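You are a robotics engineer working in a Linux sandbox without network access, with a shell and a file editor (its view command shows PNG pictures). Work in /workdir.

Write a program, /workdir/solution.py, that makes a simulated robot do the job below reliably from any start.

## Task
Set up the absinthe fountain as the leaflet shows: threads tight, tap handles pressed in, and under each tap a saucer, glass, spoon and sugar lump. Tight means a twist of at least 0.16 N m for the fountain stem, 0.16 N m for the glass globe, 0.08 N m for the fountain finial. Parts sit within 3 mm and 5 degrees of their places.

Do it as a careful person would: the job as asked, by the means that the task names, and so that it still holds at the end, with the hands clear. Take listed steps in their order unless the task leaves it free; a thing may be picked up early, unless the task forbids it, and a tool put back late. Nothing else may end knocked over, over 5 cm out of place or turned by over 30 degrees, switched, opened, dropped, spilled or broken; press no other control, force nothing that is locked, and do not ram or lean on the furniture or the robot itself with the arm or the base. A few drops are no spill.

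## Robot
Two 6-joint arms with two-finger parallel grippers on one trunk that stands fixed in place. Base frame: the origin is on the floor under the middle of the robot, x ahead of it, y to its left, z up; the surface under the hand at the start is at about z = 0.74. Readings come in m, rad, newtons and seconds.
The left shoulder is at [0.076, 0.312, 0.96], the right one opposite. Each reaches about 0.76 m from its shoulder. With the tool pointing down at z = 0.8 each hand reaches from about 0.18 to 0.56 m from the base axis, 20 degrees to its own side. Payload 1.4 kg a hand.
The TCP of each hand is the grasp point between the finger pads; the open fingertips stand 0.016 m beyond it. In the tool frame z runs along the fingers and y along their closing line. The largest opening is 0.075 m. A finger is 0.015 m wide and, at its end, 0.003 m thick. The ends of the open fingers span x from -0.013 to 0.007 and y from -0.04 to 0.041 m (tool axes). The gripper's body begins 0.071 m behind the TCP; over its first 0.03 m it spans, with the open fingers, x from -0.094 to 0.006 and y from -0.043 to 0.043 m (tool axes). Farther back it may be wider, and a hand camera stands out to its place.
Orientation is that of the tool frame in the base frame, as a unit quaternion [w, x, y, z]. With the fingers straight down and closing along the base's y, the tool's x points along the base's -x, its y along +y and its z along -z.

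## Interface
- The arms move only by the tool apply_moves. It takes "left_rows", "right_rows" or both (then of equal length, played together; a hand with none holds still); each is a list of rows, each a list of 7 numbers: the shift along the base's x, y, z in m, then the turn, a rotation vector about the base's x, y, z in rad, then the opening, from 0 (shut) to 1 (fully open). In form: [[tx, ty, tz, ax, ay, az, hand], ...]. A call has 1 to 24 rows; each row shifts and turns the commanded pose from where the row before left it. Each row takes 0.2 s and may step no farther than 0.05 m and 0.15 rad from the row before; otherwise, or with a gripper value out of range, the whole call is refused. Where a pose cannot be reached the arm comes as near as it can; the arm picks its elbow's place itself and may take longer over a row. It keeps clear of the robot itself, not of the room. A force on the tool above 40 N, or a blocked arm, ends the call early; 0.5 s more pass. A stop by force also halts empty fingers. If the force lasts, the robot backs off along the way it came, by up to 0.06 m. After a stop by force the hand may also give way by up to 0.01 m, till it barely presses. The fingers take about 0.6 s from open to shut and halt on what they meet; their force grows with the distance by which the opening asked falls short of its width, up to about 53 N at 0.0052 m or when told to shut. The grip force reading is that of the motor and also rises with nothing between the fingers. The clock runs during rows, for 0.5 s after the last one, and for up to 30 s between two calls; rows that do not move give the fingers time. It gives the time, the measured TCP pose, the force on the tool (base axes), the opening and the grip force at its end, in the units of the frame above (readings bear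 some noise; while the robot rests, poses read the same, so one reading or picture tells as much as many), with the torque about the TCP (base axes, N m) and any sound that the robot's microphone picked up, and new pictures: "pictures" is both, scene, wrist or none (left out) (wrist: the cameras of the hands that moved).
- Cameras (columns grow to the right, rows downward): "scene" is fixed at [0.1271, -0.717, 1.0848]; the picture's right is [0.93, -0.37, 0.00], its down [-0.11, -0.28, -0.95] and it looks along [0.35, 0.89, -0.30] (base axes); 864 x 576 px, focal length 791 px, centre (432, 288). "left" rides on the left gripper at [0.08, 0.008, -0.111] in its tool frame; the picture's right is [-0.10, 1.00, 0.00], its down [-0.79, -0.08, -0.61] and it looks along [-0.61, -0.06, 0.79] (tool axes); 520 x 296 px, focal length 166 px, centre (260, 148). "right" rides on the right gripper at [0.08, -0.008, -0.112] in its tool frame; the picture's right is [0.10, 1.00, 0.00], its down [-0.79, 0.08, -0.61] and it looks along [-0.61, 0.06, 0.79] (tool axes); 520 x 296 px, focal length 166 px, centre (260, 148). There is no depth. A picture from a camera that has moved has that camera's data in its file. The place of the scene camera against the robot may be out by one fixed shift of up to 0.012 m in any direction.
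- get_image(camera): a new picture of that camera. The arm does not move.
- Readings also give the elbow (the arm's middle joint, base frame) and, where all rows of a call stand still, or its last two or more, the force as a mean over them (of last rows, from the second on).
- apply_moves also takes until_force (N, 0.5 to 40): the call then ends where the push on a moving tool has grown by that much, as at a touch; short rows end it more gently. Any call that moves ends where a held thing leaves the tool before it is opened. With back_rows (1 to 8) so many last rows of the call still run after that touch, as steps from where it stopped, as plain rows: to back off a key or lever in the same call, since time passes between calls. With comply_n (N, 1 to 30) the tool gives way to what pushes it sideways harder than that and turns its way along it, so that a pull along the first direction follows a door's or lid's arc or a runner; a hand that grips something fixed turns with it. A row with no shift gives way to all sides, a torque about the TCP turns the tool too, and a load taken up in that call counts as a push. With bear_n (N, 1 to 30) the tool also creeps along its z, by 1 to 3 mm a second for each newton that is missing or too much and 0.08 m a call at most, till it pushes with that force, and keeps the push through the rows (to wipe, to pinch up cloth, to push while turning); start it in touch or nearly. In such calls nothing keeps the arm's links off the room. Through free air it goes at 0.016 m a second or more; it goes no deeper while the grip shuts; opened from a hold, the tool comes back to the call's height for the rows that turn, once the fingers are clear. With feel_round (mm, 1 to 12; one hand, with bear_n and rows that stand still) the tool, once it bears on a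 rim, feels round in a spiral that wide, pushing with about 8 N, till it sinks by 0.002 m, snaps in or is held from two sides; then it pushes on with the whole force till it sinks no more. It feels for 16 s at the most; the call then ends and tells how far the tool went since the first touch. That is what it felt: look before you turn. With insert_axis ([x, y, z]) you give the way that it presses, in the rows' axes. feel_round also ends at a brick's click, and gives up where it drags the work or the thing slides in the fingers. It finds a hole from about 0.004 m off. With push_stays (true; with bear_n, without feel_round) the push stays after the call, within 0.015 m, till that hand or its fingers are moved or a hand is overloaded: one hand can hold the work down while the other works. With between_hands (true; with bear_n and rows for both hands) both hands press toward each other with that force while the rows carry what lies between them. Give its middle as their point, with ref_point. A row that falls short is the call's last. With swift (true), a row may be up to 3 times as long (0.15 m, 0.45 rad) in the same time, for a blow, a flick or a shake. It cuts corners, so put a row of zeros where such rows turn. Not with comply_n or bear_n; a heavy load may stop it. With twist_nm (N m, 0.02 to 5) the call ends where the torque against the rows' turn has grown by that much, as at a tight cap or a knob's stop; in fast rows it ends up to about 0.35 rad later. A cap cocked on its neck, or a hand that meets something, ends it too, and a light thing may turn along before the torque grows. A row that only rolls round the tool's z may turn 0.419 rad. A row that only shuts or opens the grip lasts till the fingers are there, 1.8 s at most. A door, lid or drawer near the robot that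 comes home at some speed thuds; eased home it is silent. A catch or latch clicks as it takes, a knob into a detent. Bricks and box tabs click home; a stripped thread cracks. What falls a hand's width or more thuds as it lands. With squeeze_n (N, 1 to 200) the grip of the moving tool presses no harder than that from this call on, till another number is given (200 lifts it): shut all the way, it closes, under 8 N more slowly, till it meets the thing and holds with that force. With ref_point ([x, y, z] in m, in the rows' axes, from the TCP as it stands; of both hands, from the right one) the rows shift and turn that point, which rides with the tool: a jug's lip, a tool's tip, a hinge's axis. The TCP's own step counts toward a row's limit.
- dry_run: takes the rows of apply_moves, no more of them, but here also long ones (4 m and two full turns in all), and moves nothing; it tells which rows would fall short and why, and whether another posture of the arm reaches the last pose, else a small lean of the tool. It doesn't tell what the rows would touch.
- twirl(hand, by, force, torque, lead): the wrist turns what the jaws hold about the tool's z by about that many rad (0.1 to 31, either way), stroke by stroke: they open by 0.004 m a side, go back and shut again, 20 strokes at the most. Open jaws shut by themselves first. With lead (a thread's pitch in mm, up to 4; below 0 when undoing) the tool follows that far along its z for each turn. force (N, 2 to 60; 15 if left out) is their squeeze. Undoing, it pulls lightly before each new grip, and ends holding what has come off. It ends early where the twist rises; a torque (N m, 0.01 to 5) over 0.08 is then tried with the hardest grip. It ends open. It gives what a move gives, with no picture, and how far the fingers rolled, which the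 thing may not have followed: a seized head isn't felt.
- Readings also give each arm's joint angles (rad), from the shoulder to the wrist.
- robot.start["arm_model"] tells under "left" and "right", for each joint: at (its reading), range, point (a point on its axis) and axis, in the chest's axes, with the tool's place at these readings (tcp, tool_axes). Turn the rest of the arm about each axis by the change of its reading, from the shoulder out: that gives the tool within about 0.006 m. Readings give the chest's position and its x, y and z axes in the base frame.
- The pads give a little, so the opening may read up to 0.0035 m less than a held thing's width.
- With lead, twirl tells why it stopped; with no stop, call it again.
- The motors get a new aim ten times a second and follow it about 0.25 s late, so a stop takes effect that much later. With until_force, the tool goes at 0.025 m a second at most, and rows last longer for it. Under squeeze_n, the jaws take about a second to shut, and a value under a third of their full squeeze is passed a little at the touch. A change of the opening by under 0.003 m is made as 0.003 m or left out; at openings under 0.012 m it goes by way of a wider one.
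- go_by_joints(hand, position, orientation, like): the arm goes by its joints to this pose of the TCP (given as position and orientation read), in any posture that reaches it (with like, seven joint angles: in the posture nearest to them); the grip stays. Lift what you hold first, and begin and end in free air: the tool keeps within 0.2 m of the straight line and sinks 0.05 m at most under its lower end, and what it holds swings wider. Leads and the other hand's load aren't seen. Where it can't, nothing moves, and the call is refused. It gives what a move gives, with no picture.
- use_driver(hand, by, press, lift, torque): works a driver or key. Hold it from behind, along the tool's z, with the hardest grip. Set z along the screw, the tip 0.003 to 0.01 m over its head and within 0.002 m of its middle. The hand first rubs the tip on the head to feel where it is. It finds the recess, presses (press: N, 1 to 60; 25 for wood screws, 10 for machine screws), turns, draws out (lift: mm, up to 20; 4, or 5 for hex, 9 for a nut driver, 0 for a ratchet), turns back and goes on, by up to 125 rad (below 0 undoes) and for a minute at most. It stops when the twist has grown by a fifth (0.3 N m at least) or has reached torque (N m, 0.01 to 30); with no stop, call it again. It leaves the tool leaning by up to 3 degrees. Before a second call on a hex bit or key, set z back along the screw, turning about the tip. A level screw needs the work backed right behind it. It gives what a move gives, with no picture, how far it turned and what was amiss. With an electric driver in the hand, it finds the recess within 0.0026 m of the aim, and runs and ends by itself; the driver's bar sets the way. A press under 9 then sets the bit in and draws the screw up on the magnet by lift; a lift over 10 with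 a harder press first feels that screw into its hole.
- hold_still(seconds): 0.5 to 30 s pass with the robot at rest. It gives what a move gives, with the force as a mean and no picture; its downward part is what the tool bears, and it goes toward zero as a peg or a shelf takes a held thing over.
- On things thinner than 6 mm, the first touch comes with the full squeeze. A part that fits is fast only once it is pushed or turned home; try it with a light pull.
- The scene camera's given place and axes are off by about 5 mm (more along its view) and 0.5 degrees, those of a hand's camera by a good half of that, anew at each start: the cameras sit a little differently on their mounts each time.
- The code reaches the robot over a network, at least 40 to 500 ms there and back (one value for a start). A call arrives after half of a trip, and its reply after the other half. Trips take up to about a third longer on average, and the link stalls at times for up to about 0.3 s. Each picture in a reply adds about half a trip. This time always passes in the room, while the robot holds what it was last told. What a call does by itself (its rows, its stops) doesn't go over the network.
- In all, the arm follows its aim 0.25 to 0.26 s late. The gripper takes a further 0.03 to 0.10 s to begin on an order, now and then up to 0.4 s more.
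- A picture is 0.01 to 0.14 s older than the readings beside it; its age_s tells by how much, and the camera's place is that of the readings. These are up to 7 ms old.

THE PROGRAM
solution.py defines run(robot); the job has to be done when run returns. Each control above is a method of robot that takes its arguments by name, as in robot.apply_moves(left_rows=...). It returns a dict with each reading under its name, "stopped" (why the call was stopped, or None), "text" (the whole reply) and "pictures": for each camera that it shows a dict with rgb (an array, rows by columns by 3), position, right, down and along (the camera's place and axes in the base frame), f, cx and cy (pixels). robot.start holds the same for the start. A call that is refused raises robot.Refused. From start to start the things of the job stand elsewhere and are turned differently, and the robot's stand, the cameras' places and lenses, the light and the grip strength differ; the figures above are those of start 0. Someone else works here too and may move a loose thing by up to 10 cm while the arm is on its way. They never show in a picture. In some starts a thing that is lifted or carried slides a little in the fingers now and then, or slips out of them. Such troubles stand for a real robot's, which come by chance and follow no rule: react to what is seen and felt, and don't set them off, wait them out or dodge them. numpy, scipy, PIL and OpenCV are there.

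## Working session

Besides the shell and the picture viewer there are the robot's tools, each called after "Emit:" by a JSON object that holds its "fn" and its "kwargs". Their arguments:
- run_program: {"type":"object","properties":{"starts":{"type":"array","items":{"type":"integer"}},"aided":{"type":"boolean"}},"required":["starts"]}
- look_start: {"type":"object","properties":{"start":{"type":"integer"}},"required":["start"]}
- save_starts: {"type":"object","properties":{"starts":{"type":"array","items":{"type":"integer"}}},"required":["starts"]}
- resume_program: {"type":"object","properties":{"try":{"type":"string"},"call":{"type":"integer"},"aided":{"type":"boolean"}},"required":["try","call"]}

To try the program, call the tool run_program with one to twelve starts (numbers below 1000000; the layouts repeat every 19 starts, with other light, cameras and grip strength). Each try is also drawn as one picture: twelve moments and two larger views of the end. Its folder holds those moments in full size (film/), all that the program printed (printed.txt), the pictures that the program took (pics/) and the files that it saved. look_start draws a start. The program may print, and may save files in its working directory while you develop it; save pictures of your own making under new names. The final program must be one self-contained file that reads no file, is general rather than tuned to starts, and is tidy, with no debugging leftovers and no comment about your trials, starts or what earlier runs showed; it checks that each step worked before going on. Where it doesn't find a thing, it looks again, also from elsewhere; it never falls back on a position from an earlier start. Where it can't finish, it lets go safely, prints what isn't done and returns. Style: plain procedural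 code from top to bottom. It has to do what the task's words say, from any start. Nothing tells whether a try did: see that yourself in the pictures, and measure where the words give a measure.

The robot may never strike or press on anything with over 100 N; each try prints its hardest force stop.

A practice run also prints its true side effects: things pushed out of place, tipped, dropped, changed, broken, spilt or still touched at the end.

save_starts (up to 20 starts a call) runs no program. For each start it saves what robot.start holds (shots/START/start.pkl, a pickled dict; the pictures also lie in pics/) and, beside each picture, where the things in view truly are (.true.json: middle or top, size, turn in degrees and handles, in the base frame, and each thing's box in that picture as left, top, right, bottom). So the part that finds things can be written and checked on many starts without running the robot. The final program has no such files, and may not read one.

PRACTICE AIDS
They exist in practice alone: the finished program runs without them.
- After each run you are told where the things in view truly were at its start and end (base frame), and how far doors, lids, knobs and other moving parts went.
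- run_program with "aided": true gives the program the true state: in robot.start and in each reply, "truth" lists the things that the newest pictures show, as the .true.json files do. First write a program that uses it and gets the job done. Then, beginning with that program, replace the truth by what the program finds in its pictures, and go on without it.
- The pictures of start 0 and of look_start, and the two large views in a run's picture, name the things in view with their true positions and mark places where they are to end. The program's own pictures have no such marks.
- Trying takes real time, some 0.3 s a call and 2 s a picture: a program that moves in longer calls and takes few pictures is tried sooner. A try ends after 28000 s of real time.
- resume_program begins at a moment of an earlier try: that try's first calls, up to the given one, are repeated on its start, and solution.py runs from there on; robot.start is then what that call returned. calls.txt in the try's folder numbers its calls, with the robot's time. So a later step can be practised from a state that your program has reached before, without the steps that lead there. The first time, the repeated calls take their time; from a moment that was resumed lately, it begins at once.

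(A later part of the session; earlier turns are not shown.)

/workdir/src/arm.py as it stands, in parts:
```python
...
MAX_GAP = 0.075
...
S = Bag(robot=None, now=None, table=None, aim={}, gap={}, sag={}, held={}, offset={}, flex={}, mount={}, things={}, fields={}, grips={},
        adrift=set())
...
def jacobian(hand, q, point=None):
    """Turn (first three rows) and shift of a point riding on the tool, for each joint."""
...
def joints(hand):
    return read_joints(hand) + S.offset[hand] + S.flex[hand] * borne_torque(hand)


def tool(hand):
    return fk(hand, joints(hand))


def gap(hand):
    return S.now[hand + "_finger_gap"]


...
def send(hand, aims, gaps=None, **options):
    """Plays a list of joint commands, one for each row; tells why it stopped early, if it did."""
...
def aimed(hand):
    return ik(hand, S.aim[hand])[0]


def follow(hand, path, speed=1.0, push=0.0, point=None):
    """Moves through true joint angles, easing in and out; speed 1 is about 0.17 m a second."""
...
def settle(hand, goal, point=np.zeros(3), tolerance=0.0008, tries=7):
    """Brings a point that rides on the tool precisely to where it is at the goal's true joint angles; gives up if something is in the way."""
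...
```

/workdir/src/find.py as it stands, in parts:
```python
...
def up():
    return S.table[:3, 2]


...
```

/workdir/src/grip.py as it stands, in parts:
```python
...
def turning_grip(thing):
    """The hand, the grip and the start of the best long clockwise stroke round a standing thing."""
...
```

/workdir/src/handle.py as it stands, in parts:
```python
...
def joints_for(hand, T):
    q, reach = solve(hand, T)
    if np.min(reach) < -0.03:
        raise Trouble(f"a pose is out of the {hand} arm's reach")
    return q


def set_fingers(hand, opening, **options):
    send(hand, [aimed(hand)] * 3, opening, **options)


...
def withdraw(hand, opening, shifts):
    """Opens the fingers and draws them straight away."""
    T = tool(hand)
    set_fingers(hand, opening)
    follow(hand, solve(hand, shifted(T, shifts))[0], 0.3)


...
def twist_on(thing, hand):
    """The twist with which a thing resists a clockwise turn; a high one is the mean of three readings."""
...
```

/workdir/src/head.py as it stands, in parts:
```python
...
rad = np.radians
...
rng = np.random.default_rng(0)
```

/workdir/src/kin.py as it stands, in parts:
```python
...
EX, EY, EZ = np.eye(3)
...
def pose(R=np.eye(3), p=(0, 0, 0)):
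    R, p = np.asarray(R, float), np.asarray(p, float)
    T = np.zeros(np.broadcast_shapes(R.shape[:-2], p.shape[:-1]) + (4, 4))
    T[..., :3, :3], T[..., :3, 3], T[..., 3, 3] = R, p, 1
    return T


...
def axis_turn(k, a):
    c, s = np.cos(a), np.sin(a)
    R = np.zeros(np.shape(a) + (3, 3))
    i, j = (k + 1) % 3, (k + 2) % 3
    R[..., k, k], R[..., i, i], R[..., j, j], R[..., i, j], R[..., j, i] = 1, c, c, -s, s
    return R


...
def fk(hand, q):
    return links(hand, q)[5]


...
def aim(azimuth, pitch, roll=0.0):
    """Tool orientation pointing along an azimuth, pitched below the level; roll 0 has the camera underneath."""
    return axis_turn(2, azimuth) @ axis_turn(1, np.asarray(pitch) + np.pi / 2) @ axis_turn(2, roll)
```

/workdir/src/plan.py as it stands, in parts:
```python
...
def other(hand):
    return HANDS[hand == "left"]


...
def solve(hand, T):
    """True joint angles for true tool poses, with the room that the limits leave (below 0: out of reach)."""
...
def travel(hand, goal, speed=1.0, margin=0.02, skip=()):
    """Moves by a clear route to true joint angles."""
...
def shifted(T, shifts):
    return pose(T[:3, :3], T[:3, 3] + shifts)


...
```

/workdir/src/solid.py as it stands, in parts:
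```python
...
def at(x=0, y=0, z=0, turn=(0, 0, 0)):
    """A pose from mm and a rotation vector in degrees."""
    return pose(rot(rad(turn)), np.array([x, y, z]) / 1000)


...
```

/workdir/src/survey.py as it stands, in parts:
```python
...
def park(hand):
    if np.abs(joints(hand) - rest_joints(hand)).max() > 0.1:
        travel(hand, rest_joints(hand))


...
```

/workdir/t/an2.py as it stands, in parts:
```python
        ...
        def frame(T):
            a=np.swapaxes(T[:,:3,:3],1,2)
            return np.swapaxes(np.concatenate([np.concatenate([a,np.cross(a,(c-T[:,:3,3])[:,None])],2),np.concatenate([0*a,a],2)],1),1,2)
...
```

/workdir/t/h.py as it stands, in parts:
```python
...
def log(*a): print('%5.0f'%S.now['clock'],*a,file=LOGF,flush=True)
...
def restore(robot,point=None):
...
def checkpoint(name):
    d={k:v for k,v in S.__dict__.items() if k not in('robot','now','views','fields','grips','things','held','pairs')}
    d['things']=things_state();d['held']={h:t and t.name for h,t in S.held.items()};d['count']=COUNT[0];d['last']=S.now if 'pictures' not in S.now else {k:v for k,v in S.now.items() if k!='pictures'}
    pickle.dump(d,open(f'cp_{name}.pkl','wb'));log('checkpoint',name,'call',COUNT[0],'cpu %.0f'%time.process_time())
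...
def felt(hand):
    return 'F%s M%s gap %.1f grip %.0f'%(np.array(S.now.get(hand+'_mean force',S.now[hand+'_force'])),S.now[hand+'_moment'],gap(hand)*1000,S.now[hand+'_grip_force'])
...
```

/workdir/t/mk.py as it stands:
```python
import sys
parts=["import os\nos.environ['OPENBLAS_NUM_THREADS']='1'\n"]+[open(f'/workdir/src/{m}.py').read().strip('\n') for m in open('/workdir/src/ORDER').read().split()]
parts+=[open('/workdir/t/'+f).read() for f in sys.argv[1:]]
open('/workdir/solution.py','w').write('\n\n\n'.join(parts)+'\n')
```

View /workdir/runs/026_start3/film.png

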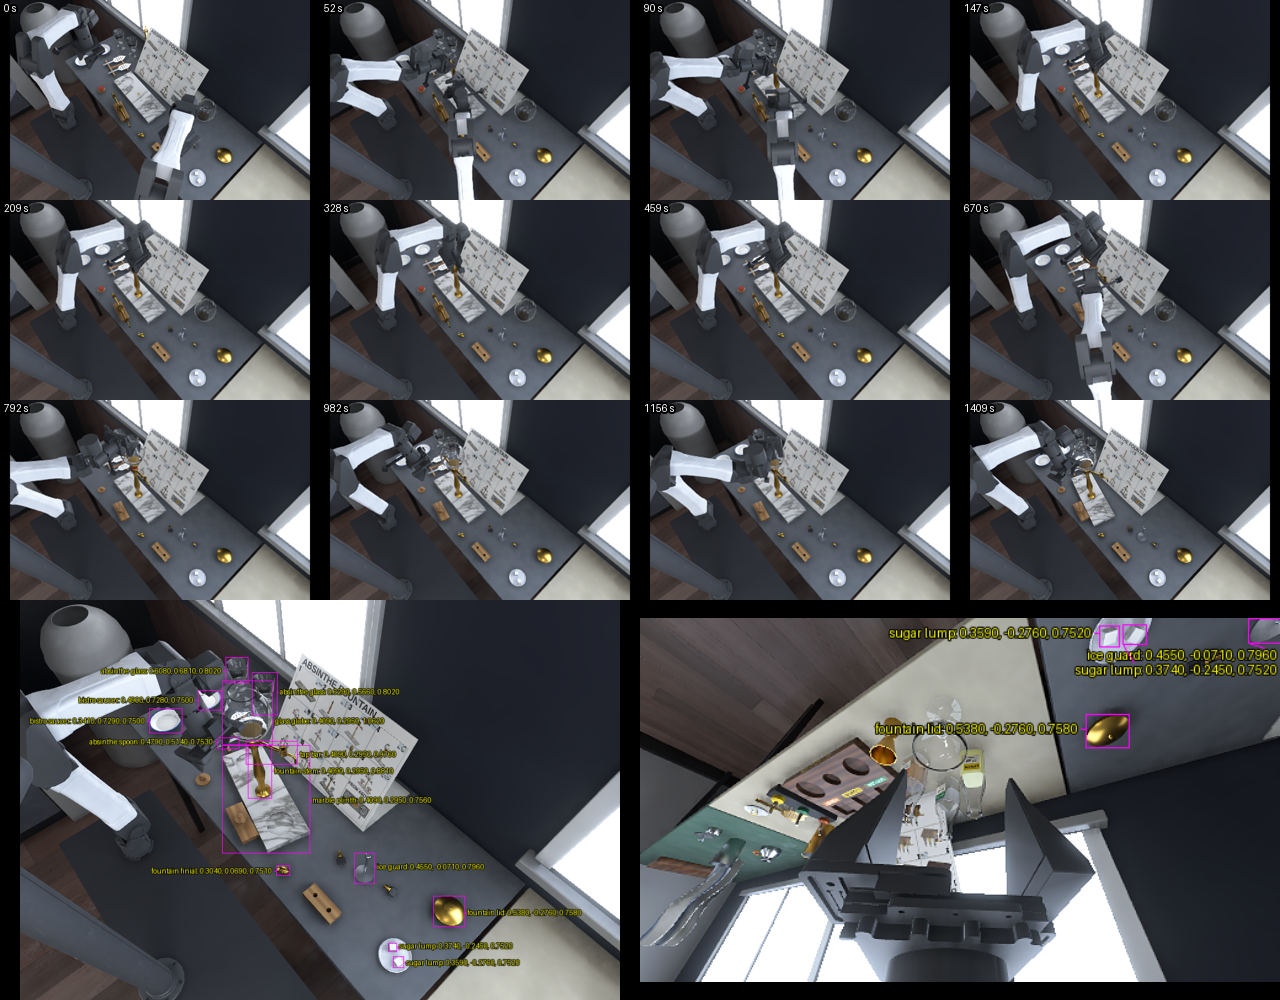

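```bash
cd /workdir; sed -n '488,492p' runs/026_start3/calls.txt | cut -c1-150; cat > t/x18.py <<'E'
def tr():
    r=S.robot.apply_moves(left_rows=[[0,0,0,0,0,0,S.gap['left']/MAX_GAP]],pictures='scene');S.now=r
    if not hasattr(S,'shown'): S.shown=1;log(str(r['truth'])[:1500])
    T=r['truth'];T=T['things'] if isinstance(T,dict) else T
    return ' '.join('%s %s %s'%(t['name'].split()[-1],np.array(t['centre'])*1000,t.get('turn',t.get('yaw'))) for t in T if t['name'] in('marble plinth','tap bar','glass globe'))
def main(robot):
    restore(robot,'/workdir/runs/026_start3/cp_globe_started.pkl')
    thing=S.things['globe'];thing.parent,thing.seat=S.things['bar'],at(z=21.4)
    thing.pose=shifted(thing.parent.pose@thing.seat,0.0037*up())
    st=turning_grip(thing);hand,grip,angles=st.hand,st.grip,st.angles;log(hand,len(angles),grip.contact*1000,'pitch %.0f' % np.degrees(np.arcsin(-grip.frame[2, 2])))
    park(other(hand));thing.pose=st.place;S.gap[hand]=grip.opening
    travel(hand,joints_for(hand,shifted(thing.pose@grip.frame,st.empty[-1])));settle(hand,joints_for(hand,shifted(thing.pose@grip.frame,st.empty[-1])))
    follow(hand, joints_for(hand, shifted(thing.pose @ grip.frame, np.r_[st.empty[::-1], [np.zeros(3)]])), 0.3);settle(hand,joints_for(hand,thing.pose@grip.frame))
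    total=0;firm=0
    for count in range(16):
        set_fingers(hand,0,squeeze_n=8);log('shut',felt(hand),tr())
        q=joints_for(hand,thing.pose@pose(axis_turn(2,-angles))@grip.frame)
        if total<rad(880):
            follow(hand,q,0.8,1,thing.pose[:3,3]);log('stroke',count,(tool(hand)[:3, 3] - fk(hand, q[-1])[:3, 3]) * 1000,felt(hand));last=len(q)-1
        else:
            if not firm: checkpoint('near%d'%count)
            for last in range(1,len(q)):
                follow(hand,q[last],0.5,1,thing.pose[:3,3]);tw=twist_on(thing,hand)
                log('  step',last,'%.2f'%tw,(tool(hand)[:3, 3] - fk(hand, q[last])[:3, 3]) * 1000,felt(hand),tr() if tw>.08 or last%5==0 else '')
                firm+=tw>.2
                if firm>3 or tw>.36: break
        total+=angles[last];thing.pose=shifted(thing.pose,-0.0002*angles[last]*up())
        set_fingers(hand,grip.opening);follow(hand,joints_for(hand,thing.pose@pose(axis_turn(2,-angles[:last+1][::-1]))@grip.frame),0.9)
        if firm: break
        settle(hand,joints_for(hand,thing.pose@grip.frame),tolerance=0.0015,tries=2)
    log(tr());withdraw(hand,grip.opening,st.empty)
E
python3 t/mk.py h.py x18.py
```

```text
488 1130.9 s apply_moves
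489 1131.9 s apply_moves
490 1132.1 s get_image
491 1136.2 s apply_moves
492 1139.7 s apply_moves
```

Emit:
{"fn": "resume_program", "kwargs": {"try": "026_start3", "call": 490, "aided": true}}

```text
start 3: the program ran to its end; ended at 1610 s after 194 calls; force stops 0; side effects: af globe is still touched; picture: runs/027_start3/film.png
truly, at the start (base frame, m): marble plinth middle [0.444, 0.275, 0.756], turned -93.0 degrees; tap bar middle [0.307, 0.257, 0.777], turned -102.0 degrees; rubber washer middle [0.306, 0.457, 0.757], turned -79.0 degrees; ice guard middle [0.455, -0.071, 0.796], turned 166.0 degrees; fountain lid middle [0.538, -0.276, 0.758], turned -125.0 degrees; bistro saucer middle [0.341, 0.729, 0.75], turned 118.0 degrees; absinthe glass middle [0.629, 0.566, 0.802], turned 93.0 degrees; absinthe spoon middle [0.494, 0.593, 0.753], turned 169.0 degrees; sugar lump middle [0.374, -0.245, 0.752], turned -130.0 degrees; bistro saucer middle [0.49, 0.728, 0.75], turned -174.0 degrees; absinthe glass middle [0.608, 0.681, 0.802], turned 0.0 degrees; absinthe spoon middle [0.479, 0.514, 0.753], turned 169.0 degrees; sugar lump middle [0.359, -0.276, 0.752], turned -100.0 degrees; fountain stem middle [0.685, 0.487, 0.86], turned -84.0 degrees; glass globe middle [0.624, -0.062, 0.81], turned -96.0 degrees; fountain finial middle [0.304, 0.069, 0.751], turned 120.0 degrees
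truly, at the end (base frame, m): marble plinth middle [0.444, 0.276, 0.756], turned -93.0 degrees; tap bar middle [0.444, 0.276, 0.975], turned -136.0 degrees; rubber washer middle [0.444, 0.276, 0.99], turned -146.0 degrees; ice guard middle [0.455, -0.071, 0.796], turned 166.0 degrees; fountain lid middle [0.538, -0.276, 0.758], turned -125.0 degrees; bistro saucer middle [0.341, 0.729, 0.75], turned 118.0 degrees; absinthe glass middle [0.629, 0.566, 0.802], turned 93.0 degrees; absinthe spoon middle [0.494, 0.593, 0.753], turned 169.0 degrees; sugar lump middle [0.374, -0.245, 0.752], turned -130.0 degrees; bistro saucer middle [0.49, 0.728, 0.75], turned -174.0 degrees; absinthe glass middle [0.608, 0.681, 0.802], turned 0.0 degrees; absinthe spoon middle [0.479, 0.514, 0.753], turned 169.0 degrees; sugar lump middle [0.359, -0.276, 0.752], turned -100.0 degrees; fountain stem middle [0.444, 0.276, 0.88], turned -78.0 degrees; glass globe middle [0.217, 0.383, 0.802], turned -27.0 degrees; fountain finial middle [0.304, 0.069, 0.751], turned 120.0 degrees
```

```bash
cd /workdir; cut -c1-250 runs/027_start3/log.txt | head -70
```

```text
 1133 left 12 [  0.   0. 138.] pitch 22
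 1158 [{'name': 'marble plinth', 'centre': [0.444, 0.276, 0.756], 'size': [0.35, 0.125, 0.033], 'yaw': -93.0, 'tilt': 0, 'foot_top_z': [0.74, 0.773]}, {'name': 'tap bar', 'centre': [0.444, 0.276, 0.975], 'size': [0.242, 0.036, 0.034], 'yaw': -136.0, 
 1158 shut F[-0.1  0.1 -0.3] M[-0.03, -0.01, -0.02] gap 0.5 grip 0 plinth [444. 276. 756.] -93.0 bar [444. 276. 975.] -136.0 globe [217. 383. 802.] -27.0
 1165 stroke 0 [-1.8  0.2 -4.7] F[-0.7 -0.9 -0.6] M[0.01, -0.01, 0.0] gap 0.5 grip 0
 1180 shut F[-0.4  0.7 -0.8] M[-0.01, 0.0, 0.02] gap 0.5 grip 0 plinth [444. 276. 756.] -93.0 bar [444. 276. 975.] -136.0 globe [217. 383. 802.] -27.0
 1187 stroke 1 [ 1.   1.5 -5.1] F[0.4 0.3 0.1] M[0.01, -0.01, 0.02] gap 0.5 grip 0
 1201 shut F[-0.5  0.6 -0.8] M[-0.04, -0.04, 0.01] gap 0.0 grip 0 plinth [444. 276. 756.] -93.0 bar [444. 276. 975.] -136.0 globe [217. 383. 802.] -27.0
 1208 stroke 2 [ 0.5  1.8 -5.4] F[-2.3 -3.7 -1.8] M[0.02, 0.01, 0.02] gap 0.0 grip 0
 1222 shut F[-0.4  0.5 -0.5] M[-0.01, -0.01, 0.01] gap 0.0 grip 0 plinth [444. 276. 756.] -93.0 bar [444. 276. 975.] -136.0 globe [217. 383. 802.] -27.0
 1228 stroke 3 [ 0.   2.  -4.8] F[2.  0.5 0.4] M[0.04, 0.01, 0.03] gap 0.0 grip 0
 1242 shut F[-0.4  0.7 -0.6] M[0.01, -0.01, 0.02] gap 0.7 grip 0 plinth [444. 276. 756.] -93.0 bar [444. 276. 975.] -136.0 globe [217. 383. 802.] -27.0
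 1249 stroke 4 [ 0.5  1.3 -5.8] F[-0.6 -1.5 -2.3] M[-0.02, -0.01, -0.02] gap 0.7 grip 0
 1262 shut F[-0.1  0.2 -0.3] M[-0.03, 0.01, 0.01] gap 0.5 grip 0 plinth [444. 276. 756.] -93.0 bar [444. 276. 975.] -136.0 globe [217. 383. 802.] -27.0
 1270 stroke 5 [ 0.6  0.8 -5.9] F[-2.7 -3.  -2.5] M[0.05, 0.03, 0.02] gap 0.5 grip 0
 1283 shut F[-0.3  0.5 -0.4] M[-0.03, -0.01, 0.02] gap 0.0 grip 0 plinth [444. 276. 756.] -93.0 bar [444. 276. 975.] -136.0 globe [217. 383. 802.] -27.0
 1290 stroke 6 [ 0.2  1.4 -5.6] F[-0.4 -0.8 -0.5] M[0.05, -0.02, 0.04] gap 0.0 grip 0
 1304 shut F[-0.2  0.3 -0.3] M[0.03, 0.0, -0.02] gap 0.0 grip 0 plinth [444. 276. 756.] -93.0 bar [444. 276. 975.] -136.0 globe [217. 383. 802.] -27.0
 1311 stroke 7 [ 0.7 -0.2 -5.6] F[2.1 2.1 0.5] M[-0.02, -0.03, -0.01] gap 0.0 grip 0
 1325 shut F[-0.1  0.3 -0.2] M[-0.01, 0.0, 0.03] gap 0.0 grip 20 plinth [444. 276. 756.] -93.0 bar [444. 276. 975.] -136.0 globe [217. 383. 802.] -27.0
 1332 stroke 8 [ 1.3  0.3 -5.7] F[-2.4 -1.9 -1.3] M[0.06, -0.04, 0.04] gap 0.0 grip 21
 1347 shut F[ 0.   0.3 -0.4] M[0.01, 0.0, -0.02] gap 0.5 grip 0 plinth [444. 276. 756.] -93.0 bar [444. 276. 975.] -136.0 globe [217. 383. 802.] -27.0
 1347 checkpoint near9 call 558 cpu 3
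 1349   step 1 0.05 [-1.4 -1.6 -4.4] F[ 1.6 -1.6  1. ] M[-0.01, 0.01, 0.03] gap 0.5 grip 0 
 1351   step 2 0.02 [-2.2 -1.  -5.5] F[ 1.2 -0.3  1.1] M[0.0, -0.03, 0.01] gap 0.5 grip 0 
 1353   step 3 0.03 [-2.9 -0.5 -6. ] F[ 0.9 -0.5  0.4] M[0.02, 0.01, 0.02] gap 0.5 grip 0 
 1354   step 4 0.00 [-3.5 -0.6 -8.6] F[ 0.5 -0.3  1.3] M[0.02, 0.02, 0.0] gap 0.5 grip 0 
 1357   step 5 0.02 [-4.2 -0.3 -8.8] F[-1.   0.3 -0.8] M[0.02, -0.03, 0.02] gap 0.5 grip 0 plinth [444. 276. 756.] -93.0 bar [444. 276. 975.] -136.0 globe [217. 383. 802.] -27.0
 1359   step 6 0.01 [-3.4 -0.3 -8.1] F[1.4 0.  0.2] M[-0.03, -0.01, 0.01] gap 0.5 grip 0 
 1361   step 7 0.01 [-2.4 -0.6 -7.2] F[-0.5 -0.3 -1.4] M[-0.02, -0.02, 0.01] gap 0.5 grip 0 
 1363   step 8 0.02 [-3.1 -0.1 -5.6] F[-0.2 -0.3 -0.3] M[-0.03, 0.05, 0.02] gap 0.5 grip 0 
 1365   step 9 0.03 [-2.  -0.2 -5.7] F[-0.4 -0.5 -0.8] M[0.01, -0.01, 0.02] gap 0.5 grip 0 
 1368   step 10 0.04 [-2.3  0.1 -3.1] F[-0.2 -1.  -1.8] M[0.01, -0.01, 0.03] gap 0.5 grip 0 plinth [444. 276. 756.] -93.0 bar [444. 276. 975.] -136.0 globe [217. 383. 802.] -27.0
 1370   step 11 0.03 [-1.8 -0.4 -3.9] F[-1.8 -1.7 -2.2] M[0.02, -0.03, 0.01] gap 0.5 grip 0 
 1385 shut F[-0.1  0.1 -0.4] M[-0.01, 0.03, 0.01] gap 0.0 grip 17 plinth [444. 276. 756.] -93.0 bar [444. 276. 975.] -136.0 globe [217. 383. 802.] -27.0
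 1385 checkpoint near10 call 576 cpu 4
 1387   step 1 0.01 [ 0.2 -0.9 -6.6] F[ 0.8 -1.1  0.5] M[-0.02, 0.0, 0.0] gap 0.0 grip 16 
 1389   step 2 -0.01 [-1.2  0.1 -7.7] F[ 1.1 -1.2  0.4] M[0.01, 0.03, -0.02] gap 0.0 grip 17 
 1391   step 3 0.05 [-2.5  0.8 -9.4] F[ 1.9 -1.8  1.7] M[-0.02, 0.05, 0.03] gap 0.0 grip 17 
 1393   step 4 0.07 [-1.9  0.3 -9.9] F[ 2.2 -0.9  2.2] M[-0.02, 0.04, 0.06] gap 0.0 grip 17 
 1396   step 5 0.01 [ -2.    0.4 -10.4] F[-0.5  0.1 -0.6] M[0.01, -0.01, 0.01] gap 0.0 grip 16 plinth [444. 276. 756.] -93.0 bar [444. 276. 975.] -136.0 globe [217. 383. 802.] -27.0
 1398   step 6 0.04 [-2.3  0.3 -9.3] F[-1.2 -1.1 -1.2] M[-0.01, -0.01, 0.03] gap 0.0 grip 16 
 1399   step 7 0.06 [-1.8  0.9 -8.2] F[-0.8  0.1 -0.2] M[0.0, 0.01, 0.06] gap 0.0 grip 16 
 1401   step 8 -0.01 [-1.3  1.1 -7. ] F[-1.   0.1 -0.1] M[0.03, 0.0, -0.01] gap 0.0 grip 16 
 1403   step 9 0.01 [ 0.3  1.2 -6.3] F[-0.8  0.  -1.1] M[-0.01, -0.01, 0.01] gap 0.0 grip 17 
 1408   step 10 0.04 [ 0.1  1.5 -5.5] F[-0.4 -0.5 -0.8] M[0.04, 0.01, -0.02] gap 0.0 grip 17 plinth [444. 276. 756.] -93.0 bar [444. 276. 975.] -136.0 globe [217. 383. 802.] -27.0
 1410   step 11 0.01 [ 0.7  1.5 -5.3] F[0.7 0.8 0. ] M[0.03, 0.02, 0.02] gap 0.0 grip 17 
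 1424 shut F[-0.2  0.5 -0.4] M[0.02, -0.01, -0.01] gap 0.0 grip 15 plinth [444. 276. 756.] -93.0 bar [444. 276. 975.] -136.0 globe [217. 383. 802.] -27.0
 1424 checkpoint near11 call 595 cpu 4
 1426   step 1 0.05 [-0.1 -1.2 -7. ] F[ 2.  -0.7  0.9] M[0.04, -0.01, 0.04] gap 0.0 grip 15 
 1428   step 2 0.01 [-0.5  0.5 -7.2] F[ 0.9 -0.3  0.3] M[0.0, 0.0, 0.01] gap 0.0 grip 15 
 1430   step 3 0.04 [-1.2 -0.1 -8.7] F[ 0.5 -0.1 -0.1] M[0.01, 0.04, 0.04] gap 0.0 grip 15 
 1432   step 4 0.00 [-1.5  0.8 -9.8] F[-2.2  0.6 -1.8] M[-0.01, -0.07, 0.01] gap 0.0 grip 15 
 1435   step 5 0.03 [-1.3  0.4 -8.2] F[ 2.  -1.5  1. ] M[-0.03, 0.05, 0.02] gap 0.0 grip 15 plinth [444. 276. 756.] -93.0 bar [444. 276. 975.] -136.0 globe [217. 383. 802.] -27.0
 1437   step 6 0.03 [ -1.9   0.3 -10.1] F[-0.8 -0.5 -0.6] M[0.02, 0.0, 0.02] gap 0.0 grip 15 
 1439   step 7 0.06 [-1.8  1.3 -7.9] F[-0.5 -0.7  1.3] M[-0.04, 0.06, 0.05] gap 0.0 grip 16 
 1442   step 8 0.04 [-0.7  1.5 -7.8] F[-0.3 -0.5 -0.8] M[0.0, -0.01, 0.0] gap 0.0 grip 15 
 1444   step 9 0.06 [-0.4  1.6 -6.8] F[-1.8 -2.2 -3. ] M[-0.01, -0.03, 0.04] gap 0.0 grip 16 
 1447   step 10 -0.02 [-0.   1.7 -6.7] F[ 0.1 -1.2  0.2] M[0.01, 0.03, -0.02] gap 0.0 grip 15 plinth [444. 276. 756.] -93.0 bar [444. 276. 975.] -136.0 globe [217. 383. 802.] -27.0
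 1450   step 11 0.03 [ 1.2  1.  -5.8] F[-0.7 -1.6  0. ] M[0.01, 0.01, 0.02] gap 0.0 grip 15 
 1465 shut F[-0.1  0.  -0.3] M[0.0, 0.05, 0.02] gap 0.0 grip 12 plinth [444. 276. 756.] -93.0 bar [444. 276. 975.] -136.0 globe [217. 383. 802.] -27.0
 1465 checkpoint near12 call 615 cpu 4
 1467   step 1 0.03 [-0.4 -0.6 -5.8] F[ 0.9 -1.3  0.5] M[0.0, -0.02, 0.02] gap 0.0 grip 12 
 1469   step 2 0.04 [-0.1 -0.5 -6.3] F[ 1.4 -2.3  1.6] M[-0.01, 0.02, 0.02] gap 0.0 grip 12 
 1470   step 3 0.03 [-0.9  1.1 -8. ] F[ 1.9 -2.3  2.8] M[0.09, 0.09, 0.01] gap 0.0 grip 12 
 1472   step 4 0.01 [-1.5  0.2 -7.9] F[ 0.4 -0.6  0.3] M[-0.02, 0.02, 0.01] gap 0.0 grip 11 
 1475   step 5 0.02 [-2.2  0.5 -8.8] F[ 0.2 -0.6  0.1] M[-0.01, 0.0, 0.01] gap 0.0 grip 12 plinth [444. 276. 756.] -93.0 bar [444. 276. 975.] -136.0 globe [217. 383. 802.] -27.0
 1477   step 6 0.03 [-1.5  2.2 -6.9] F[-1.5 -0.4 -1.2] M[-0.01, -0.03, 0.02] gap 0.0 grip 12 
 1479   step 7 0.06 [-0.9  1.4 -6.6] F[-0.9 -1.   0. ] M[-0.04, 0.03, 0.05] gap 0.0 grip 12 
 1481   step 8 0.02 [ 0.6  2.1 -5.7] F[0.5 0.4 0.2] M[0.01, 0.01, 0.02] gap 0.0 grip 12 
 1482   step 9 0.07 [ 0.8  2.2 -4.4] F[-0.8 -0.6  0.9] M[-0.04, 0.04, 0.06] gap 0.0 grip 12 
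```

```bash
cd /workdir; ls runs/027_start3/film; grep -v "step\|shut\|stroke" runs/027_start3/log.txt | cut -c1-200 | head; sed -n '486,500p' runs/027_start3/calls.txt | cut -c1-100; cat runs/027_start3/printed.txt | head
```

```text
00_614s.png
01_757s.png
02_937s.png
03_1158s.png
04_1242s.png
05_1325s.png
06_1368s.png
07_1424s.png
08_1475s.png
09_1522s.png
10_1575s.png
11_1610s.png
 1133 left 12 [  0.   0. 138.] pitch 22
 1158 [{'name': 'marble plinth', 'centre': [0.444, 0.276, 0.756], 'size': [0.35, 0.125, 0.033], 'yaw': -93.0, 'tilt': 0, 'foot_top_z': [0.74, 0.773]}, {'name': 'tap bar', 'centre': [0.444, 0.276, 0.97
 1347 checkpoint near9 call 558 cpu 3
 1385 checkpoint near10 call 576 cpu 4
 1424 checkpoint near11 call 595 cpu 4
 1465 checkpoint near12 call 615 cpu 4
 1501 checkpoint near13 call 632 cpu 4
 1538 checkpoint near14 call 649 cpu 5
 1575 checkpoint near15 call 666 cpu 5
 1606 plinth [444. 276. 756.] -93.0 bar [444. 276. 975.] -136.0 globe [217. 383. 802.] -27.0
486 1119.0 s get_image
487 1126.6 s apply_moves
488 1131.4 s apply_moves
489 1132.4 s apply_moves
490 1132.6 s get_image
491 1137.2 s apply_moves
492 1140.8 s apply_moves
493 1141.9 s apply_moves
494 1143.1 s apply_moves
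495 1144.3 s apply_moves
496 1145.4 s apply_moves
497 1146.6 s apply_moves
498 1147.8 s apply_moves
499 1150.3 s apply_moves
500 1151.5 s apply_moves
```

View /workdir/runs/027_start3/film.png

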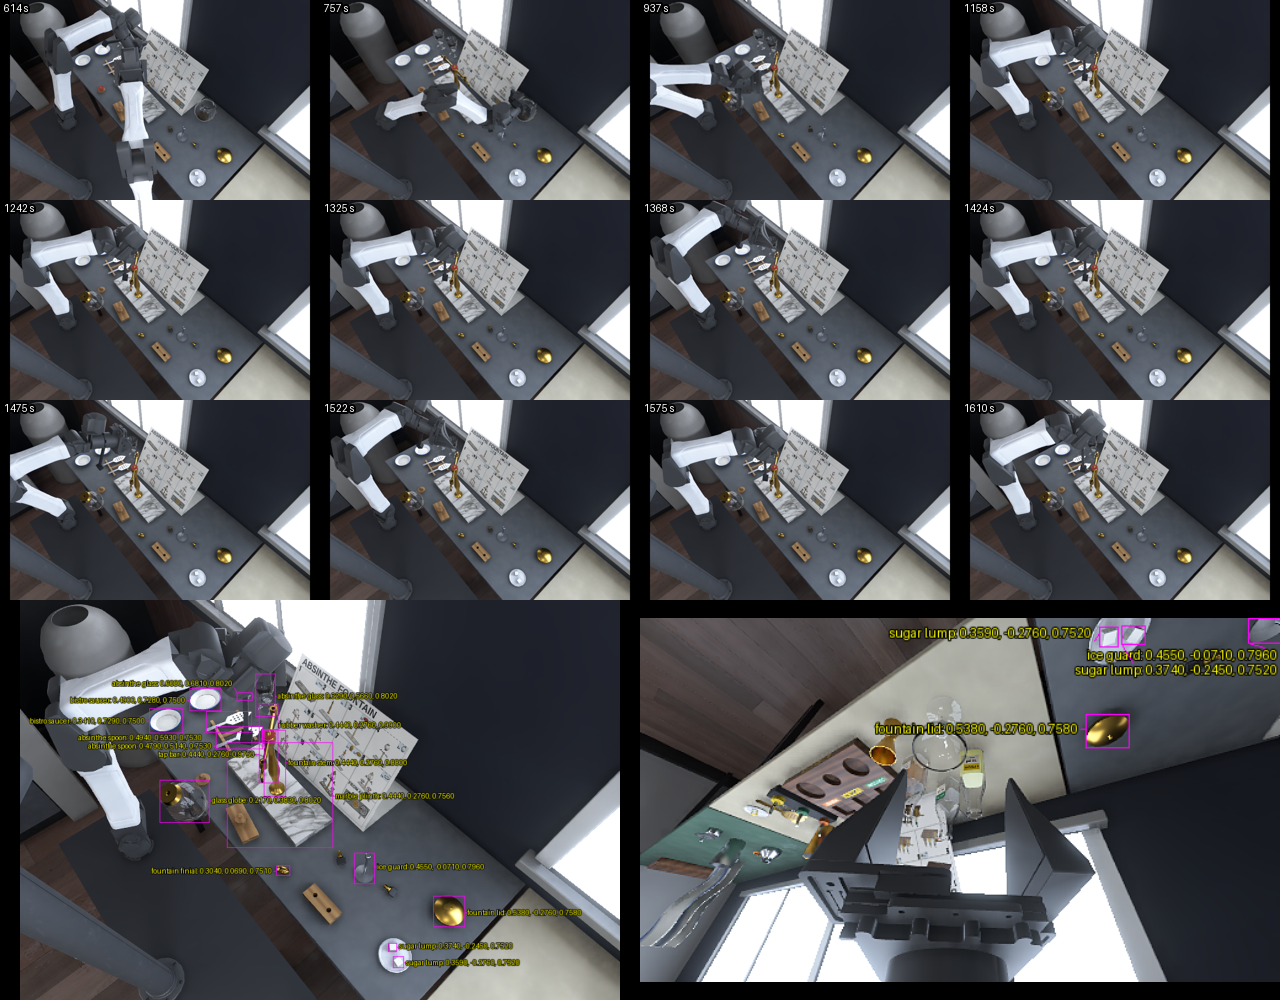

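```bash
cd /workdir; cat > t/x19.py <<'E'
def main(robot):
    restore(robot);hand='left';park('right')
    for pitch,z in((69,1.0),(0,1.12),(40,0.9)):
        T=pose(aim(rad(5),rad(pitch)),(0.44,0.28,z))
        travel(hand,solve(hand,T)[0])
        for mode in('open','closed','dither','dither2'):
          for rep in range(2):
            follow(hand,solve(hand,shifted(T,rng.normal(size=3)*.004))[0],.3)
            settle(hand,solve(hand,T)[0]);out=[];last=solve(hand,T)[0];base=aimed(hand)
            for k in range(1,8):
                goal=solve(hand,shifted(T,-k*.0015*EZ))[0]
                if mode=='open': send(hand,[aimed(hand)+goal-last]*2)
                elif mode=='closed':
                    q=joints(hand);miss=fk(hand,goal)[:3,3]-fk(hand,q)[:3,3];J=jacobian(hand,q)[3:];step=goal-last
                    step[:3]+=0.8*np.linalg.solve(J[:, :3].T @ J[:, :3] + 0.002 * np.eye(3), J[:, :3].T @ (miss - J @ step));send(hand,[aimed(hand)+step]*2)
                else:
                    c=base+goal-solve(hand,T)[0];A=np.array([.006,.008,.008,.008,.008,.006])*(1 if mode=='dither' else 2)
                    send(hand,[c+A*a for a in(1,-1,.8,-.6,.45,-.3,.15,0)])
                last=goal;out.append((tool(hand)[:3,3]-fk(hand,goal)[:3,3])*1000)
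            log(pitch,mode,' '.join('%4.1f %4.1f %4.1f |'%tuple(o) for o in out))
E
python3 t/mk.py h.py x19.py
```

```text
(no output)
```

Emit:
{"fn": "run_program", "kwargs": {"starts": [3]}}

```text
start 3: the program ran to its end; ended at 435 s after 273 calls; force stops 0; side effects: none; picture: runs/028_start3/film.png
truly, at the start (base frame, m): marble plinth middle [0.444, 0.275, 0.756], turned -93.0 degrees; tap bar middle [0.307, 0.257, 0.777], turned -102.0 degrees; rubber washer middle [0.306, 0.457, 0.757], turned -79.0 degrees; ice guard middle [0.455, -0.071, 0.796], turned 166.0 degrees; fountain lid middle [0.538, -0.276, 0.758], turned -125.0 degrees; bistro saucer middle [0.341, 0.729, 0.75], turned 118.0 degrees; absinthe glass middle [0.629, 0.566, 0.802], turned 93.0 degrees; absinthe spoon middle [0.494, 0.593, 0.753], turned 169.0 degrees; sugar lump middle [0.374, -0.245, 0.752], turned -130.0 degrees; bistro saucer middle [0.49, 0.728, 0.75], turned -174.0 degrees; absinthe glass middle [0.608, 0.681, 0.802], turned 0.0 degrees; absinthe spoon middle [0.479, 0.514, 0.753], turned 169.0 degrees; sugar lump middle [0.359, -0.276, 0.752], turned -100.0 degrees; fountain stem middle [0.685, 0.487, 0.86], turned -84.0 degrees; glass globe middle [0.624, -0.062, 0.81], turned -96.0 degrees; fountain finial middle [0.304, 0.069, 0.751], turned 120.0 degrees
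truly, at the end (base frame, m): marble plinth middle [0.444, 0.275, 0.756], turned -93.0 degrees; tap bar middle [0.307, 0.257, 0.777], turned -102.0 degrees; rubber washer middle [0.306, 0.457, 0.757], turned -79.0 degrees; ice guard middle [0.455, -0.071, 0.796], turned 166.0 degrees; fountain lid middle [0.538, -0.276, 0.758], turned -125.0 degrees; bistro saucer middle [0.341, 0.729, 0.75], turned 118.0 degrees; absinthe glass middle [0.629, 0.566, 0.802], turned 93.0 degrees; absinthe spoon middle [0.494, 0.593, 0.753], turned 169.0 degrees; sugar lump middle [0.374, -0.245, 0.752], turned -130.0 degrees; bistro saucer middle [0.49, 0.728, 0.75], turned -174.0 degrees; absinthe glass middle [0.608, 0.681, 0.802], turned 0.0 degrees; absinthe spoon middle [0.479, 0.514, 0.753], turned 169.0 degrees; sugar lump middle [0.359, -0.276, 0.752], turned -100.0 degrees; fountain stem middle [0.685, 0.487, 0.86], turned -84.0 degrees; glass globe middle [0.624, -0.062, 0.81], turned -96.0 degrees; fountain finial middle [0.304, 0.069, 0.751], turned 120.0 degrees
```

```bash
cd /workdir; cut -c1-200 runs/028_start3/log.txt
```

```text
   21 69 open -0.7  0.0  0.8 | -0.1  0.1  2.1 |  0.6 -0.4  2.3 |  1.0 -0.2  2.9 | -0.1  0.7  0.5 |  0.2  0.7  1.1 | -0.4  0.3  1.3 |
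   34 69 open  1.2 -0.5  1.8 |  0.2 -0.6  0.8 |  0.6 -0.5  0.4 |  0.3 -0.5  0.2 |  0.7 -0.6  1.4 |  1.7 -0.7  2.9 |  1.3 -1.3  1.6 |
   48 69 closed -0.6  0.1  1.1 | -0.6  0.1  0.2 |  1.4 -0.1  1.9 | -0.4  0.3 -0.6 | -0.4  0.3  1.0 |  1.3 -0.0  1.8 | -0.5  0.2 -1.8 |
   60 69 closed  0.1  0.0  1.1 | -0.1 -0.4  0.3 |  0.5 -0.4  0.6 | -1.2  0.3 -1.7 | -0.0  0.0  0.3 |  0.1  0.2  0.7 | -0.2  0.1 -1.0 |
   81 69 dither  1.4 -1.0 -0.8 | -0.7 -1.3 -2.0 |  0.4 -1.0 -1.9 | -0.2 -1.1 -1.3 | -0.2 -1.1 -4.6 |  0.6 -0.5 -0.5 | -0.6 -1.4 -1.9 |
  105 69 dither -2.6 -0.3  3.2 | -1.3 -1.1  2.7 | -1.0 -1.2  1.9 | -1.5 -0.7  4.1 | -1.2 -1.5  2.7 | -1.4 -0.7  3.0 | -2.0 -0.7  3.8 |
  126 69 dither2 -0.2 -1.2 -2.4 | -0.0 -1.5  0.5 | -1.4 -0.6  1.0 | -1.1 -0.1 -0.8 | -0.1  0.1 -1.5 |  0.9  0.3  1.1 |  0.4 -1.6 -2.0 |
  149 69 dither2 -0.1 -1.3 -0.1 |  1.1  0.1 -2.0 |  2.0 -0.4 -0.7 |  0.8 -1.3 -0.4 |  1.9 -0.9 -1.2 |  0.9  0.9  0.6 |  0.7  0.6 -0.6 |
  166 0 open -0.0 -0.4  1.3 |  0.6 -0.6  2.5 |  0.3 -0.5  0.7 |  0.1 -0.1  1.3 |  0.8 -0.4  0.5 |  1.3 -0.7  1.1 |  0.4 -0.7 -1.4 |
  178 0 open  0.9  0.5  1.7 |  1.1  1.1  2.6 |  0.8  1.0  2.2 |  1.3  0.4  1.9 |  2.3  0.8  1.2 |  2.1  0.6  1.3 |  1.9 -0.0  1.4 |
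  190 0 closed -0.1  0.1  0.3 | -0.6  0.5 -0.3 | -0.1 -0.1 -0.3 |  0.2  0.1  0.3 |  0.0  0.0 -0.3 | -0.2 -0.3  0.4 |  0.0  0.1  1.1 |
  206 0 closed -0.0 -0.2 -0.2 |  0.9  0.4  0.9 |  0.9 -0.5  2.5 |  0.2  0.2 -1.5 |  0.0 -0.4 -0.5 | -0.2  0.8  0.1 | -0.6  0.0  0.3 |
  228 0 dither  0.8 -0.3 -1.1 | -0.3 -0.0 -0.0 |  0.6 -0.2 -1.5 | -0.0  0.6 -0.2 | -0.7  1.1 -0.9 |  0.8  0.5  0.4 |  0.3  0.2  0.4 |
  250 0 dither  0.0  0.5 -0.1 | -1.1 -0.1  0.4 |  0.1  1.4 -0.4 | -0.2 -0.4  2.1 | -0.6  0.3  0.2 | -0.9  0.9 -0.6 | -0.9 -0.4 -0.3 |
  272 0 dither2 -3.0 -0.3 -2.6 | -2.3 -0.4 -1.0 | -2.2 -0.1 -0.1 | -1.1 -1.5  0.6 | -1.1 -0.7 -1.3 | -1.9 -1.0 -0.6 | -0.8 -1.3 -1.9 |
  293 0 dither2 -0.3 -1.0  1.5 |  0.2  0.5 -1.0 |  0.3 -0.6  0.7 | -0.0 -0.7  0.3 | -0.3  0.3  0.7 |  1.5  1.1  1.1 |  0.2 -1.1  0.9 |
  310 40 open -0.9  0.1  1.7 | -0.6  0.2  2.7 | -0.0 -0.1  2.1 | -0.1 -0.0  3.2 |  0.1 -0.4  3.0 | -0.3 -0.0  3.2 | -0.5 -0.0  3.5 |
  324 40 open -0.3  0.8  1.0 | -0.1 -0.0  0.6 |  0.6  0.0  1.2 | -1.3 -0.4 -0.4 | -1.0  0.2  1.2 | -0.2 -0.0  1.0 |  0.9  0.6  0.6 |
  337 40 closed  0.8 -0.4  0.5 | -0.3  0.1  0.4 |  0.5 -0.0  0.4 |  0.4  0.8 -0.3 |  0.2 -0.4  0.9 | -0.4  0.0 -1.0 | -0.3 -0.5 -1.0 |
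  350 40 closed  0.5  0.2  1.8 |  2.2  0.3  1.9 | -0.3 -0.1 -0.8 | -0.3 -0.1  0.7 | -0.1  0.3  0.7 |  0.5 -0.0  0.4 |  0.3 -0.1  0.1 |
  369 40 dither  0.7 -0.3  1.9 |  1.4 -0.4  1.8 | -0.3  0.4  1.3 | -0.7 -0.4  2.3 |  2.1 -0.6  2.3 |  1.8  0.0  3.1 |  0.6  0.6  2.3 |
  391 40 dither -0.3 -0.0 -0.0 |  1.1 -0.1  1.2 | -0.1  0.3  1.4 |  0.2 -0.5  0.2 | -1.5 -0.0 -0.4 |  0.5  0.6  1.2 | -0.6 -0.4  0.4 |
  412 40 dither2  1.3 -0.5 -0.9 | -1.2  1.1 -2.3 | -0.3 -1.2 -1.0 | -0.9 -0.6  0.3 | -1.1 -1.0 -0.7 | -2.4 -1.6 -0.9 | -1.3  0.4 -1.7 |
  435 40 dither2  1.1  0.8  0.2 |  1.1  0.5  0.6 | -0.6  2.0 -0.1 | -0.3 -1.0  0.5 |  2.2 -0.7 -0.3 |  0.8  0.4 -1.0 |  0.5 -0.2 -0.3 |
  435 end cpu 3
```

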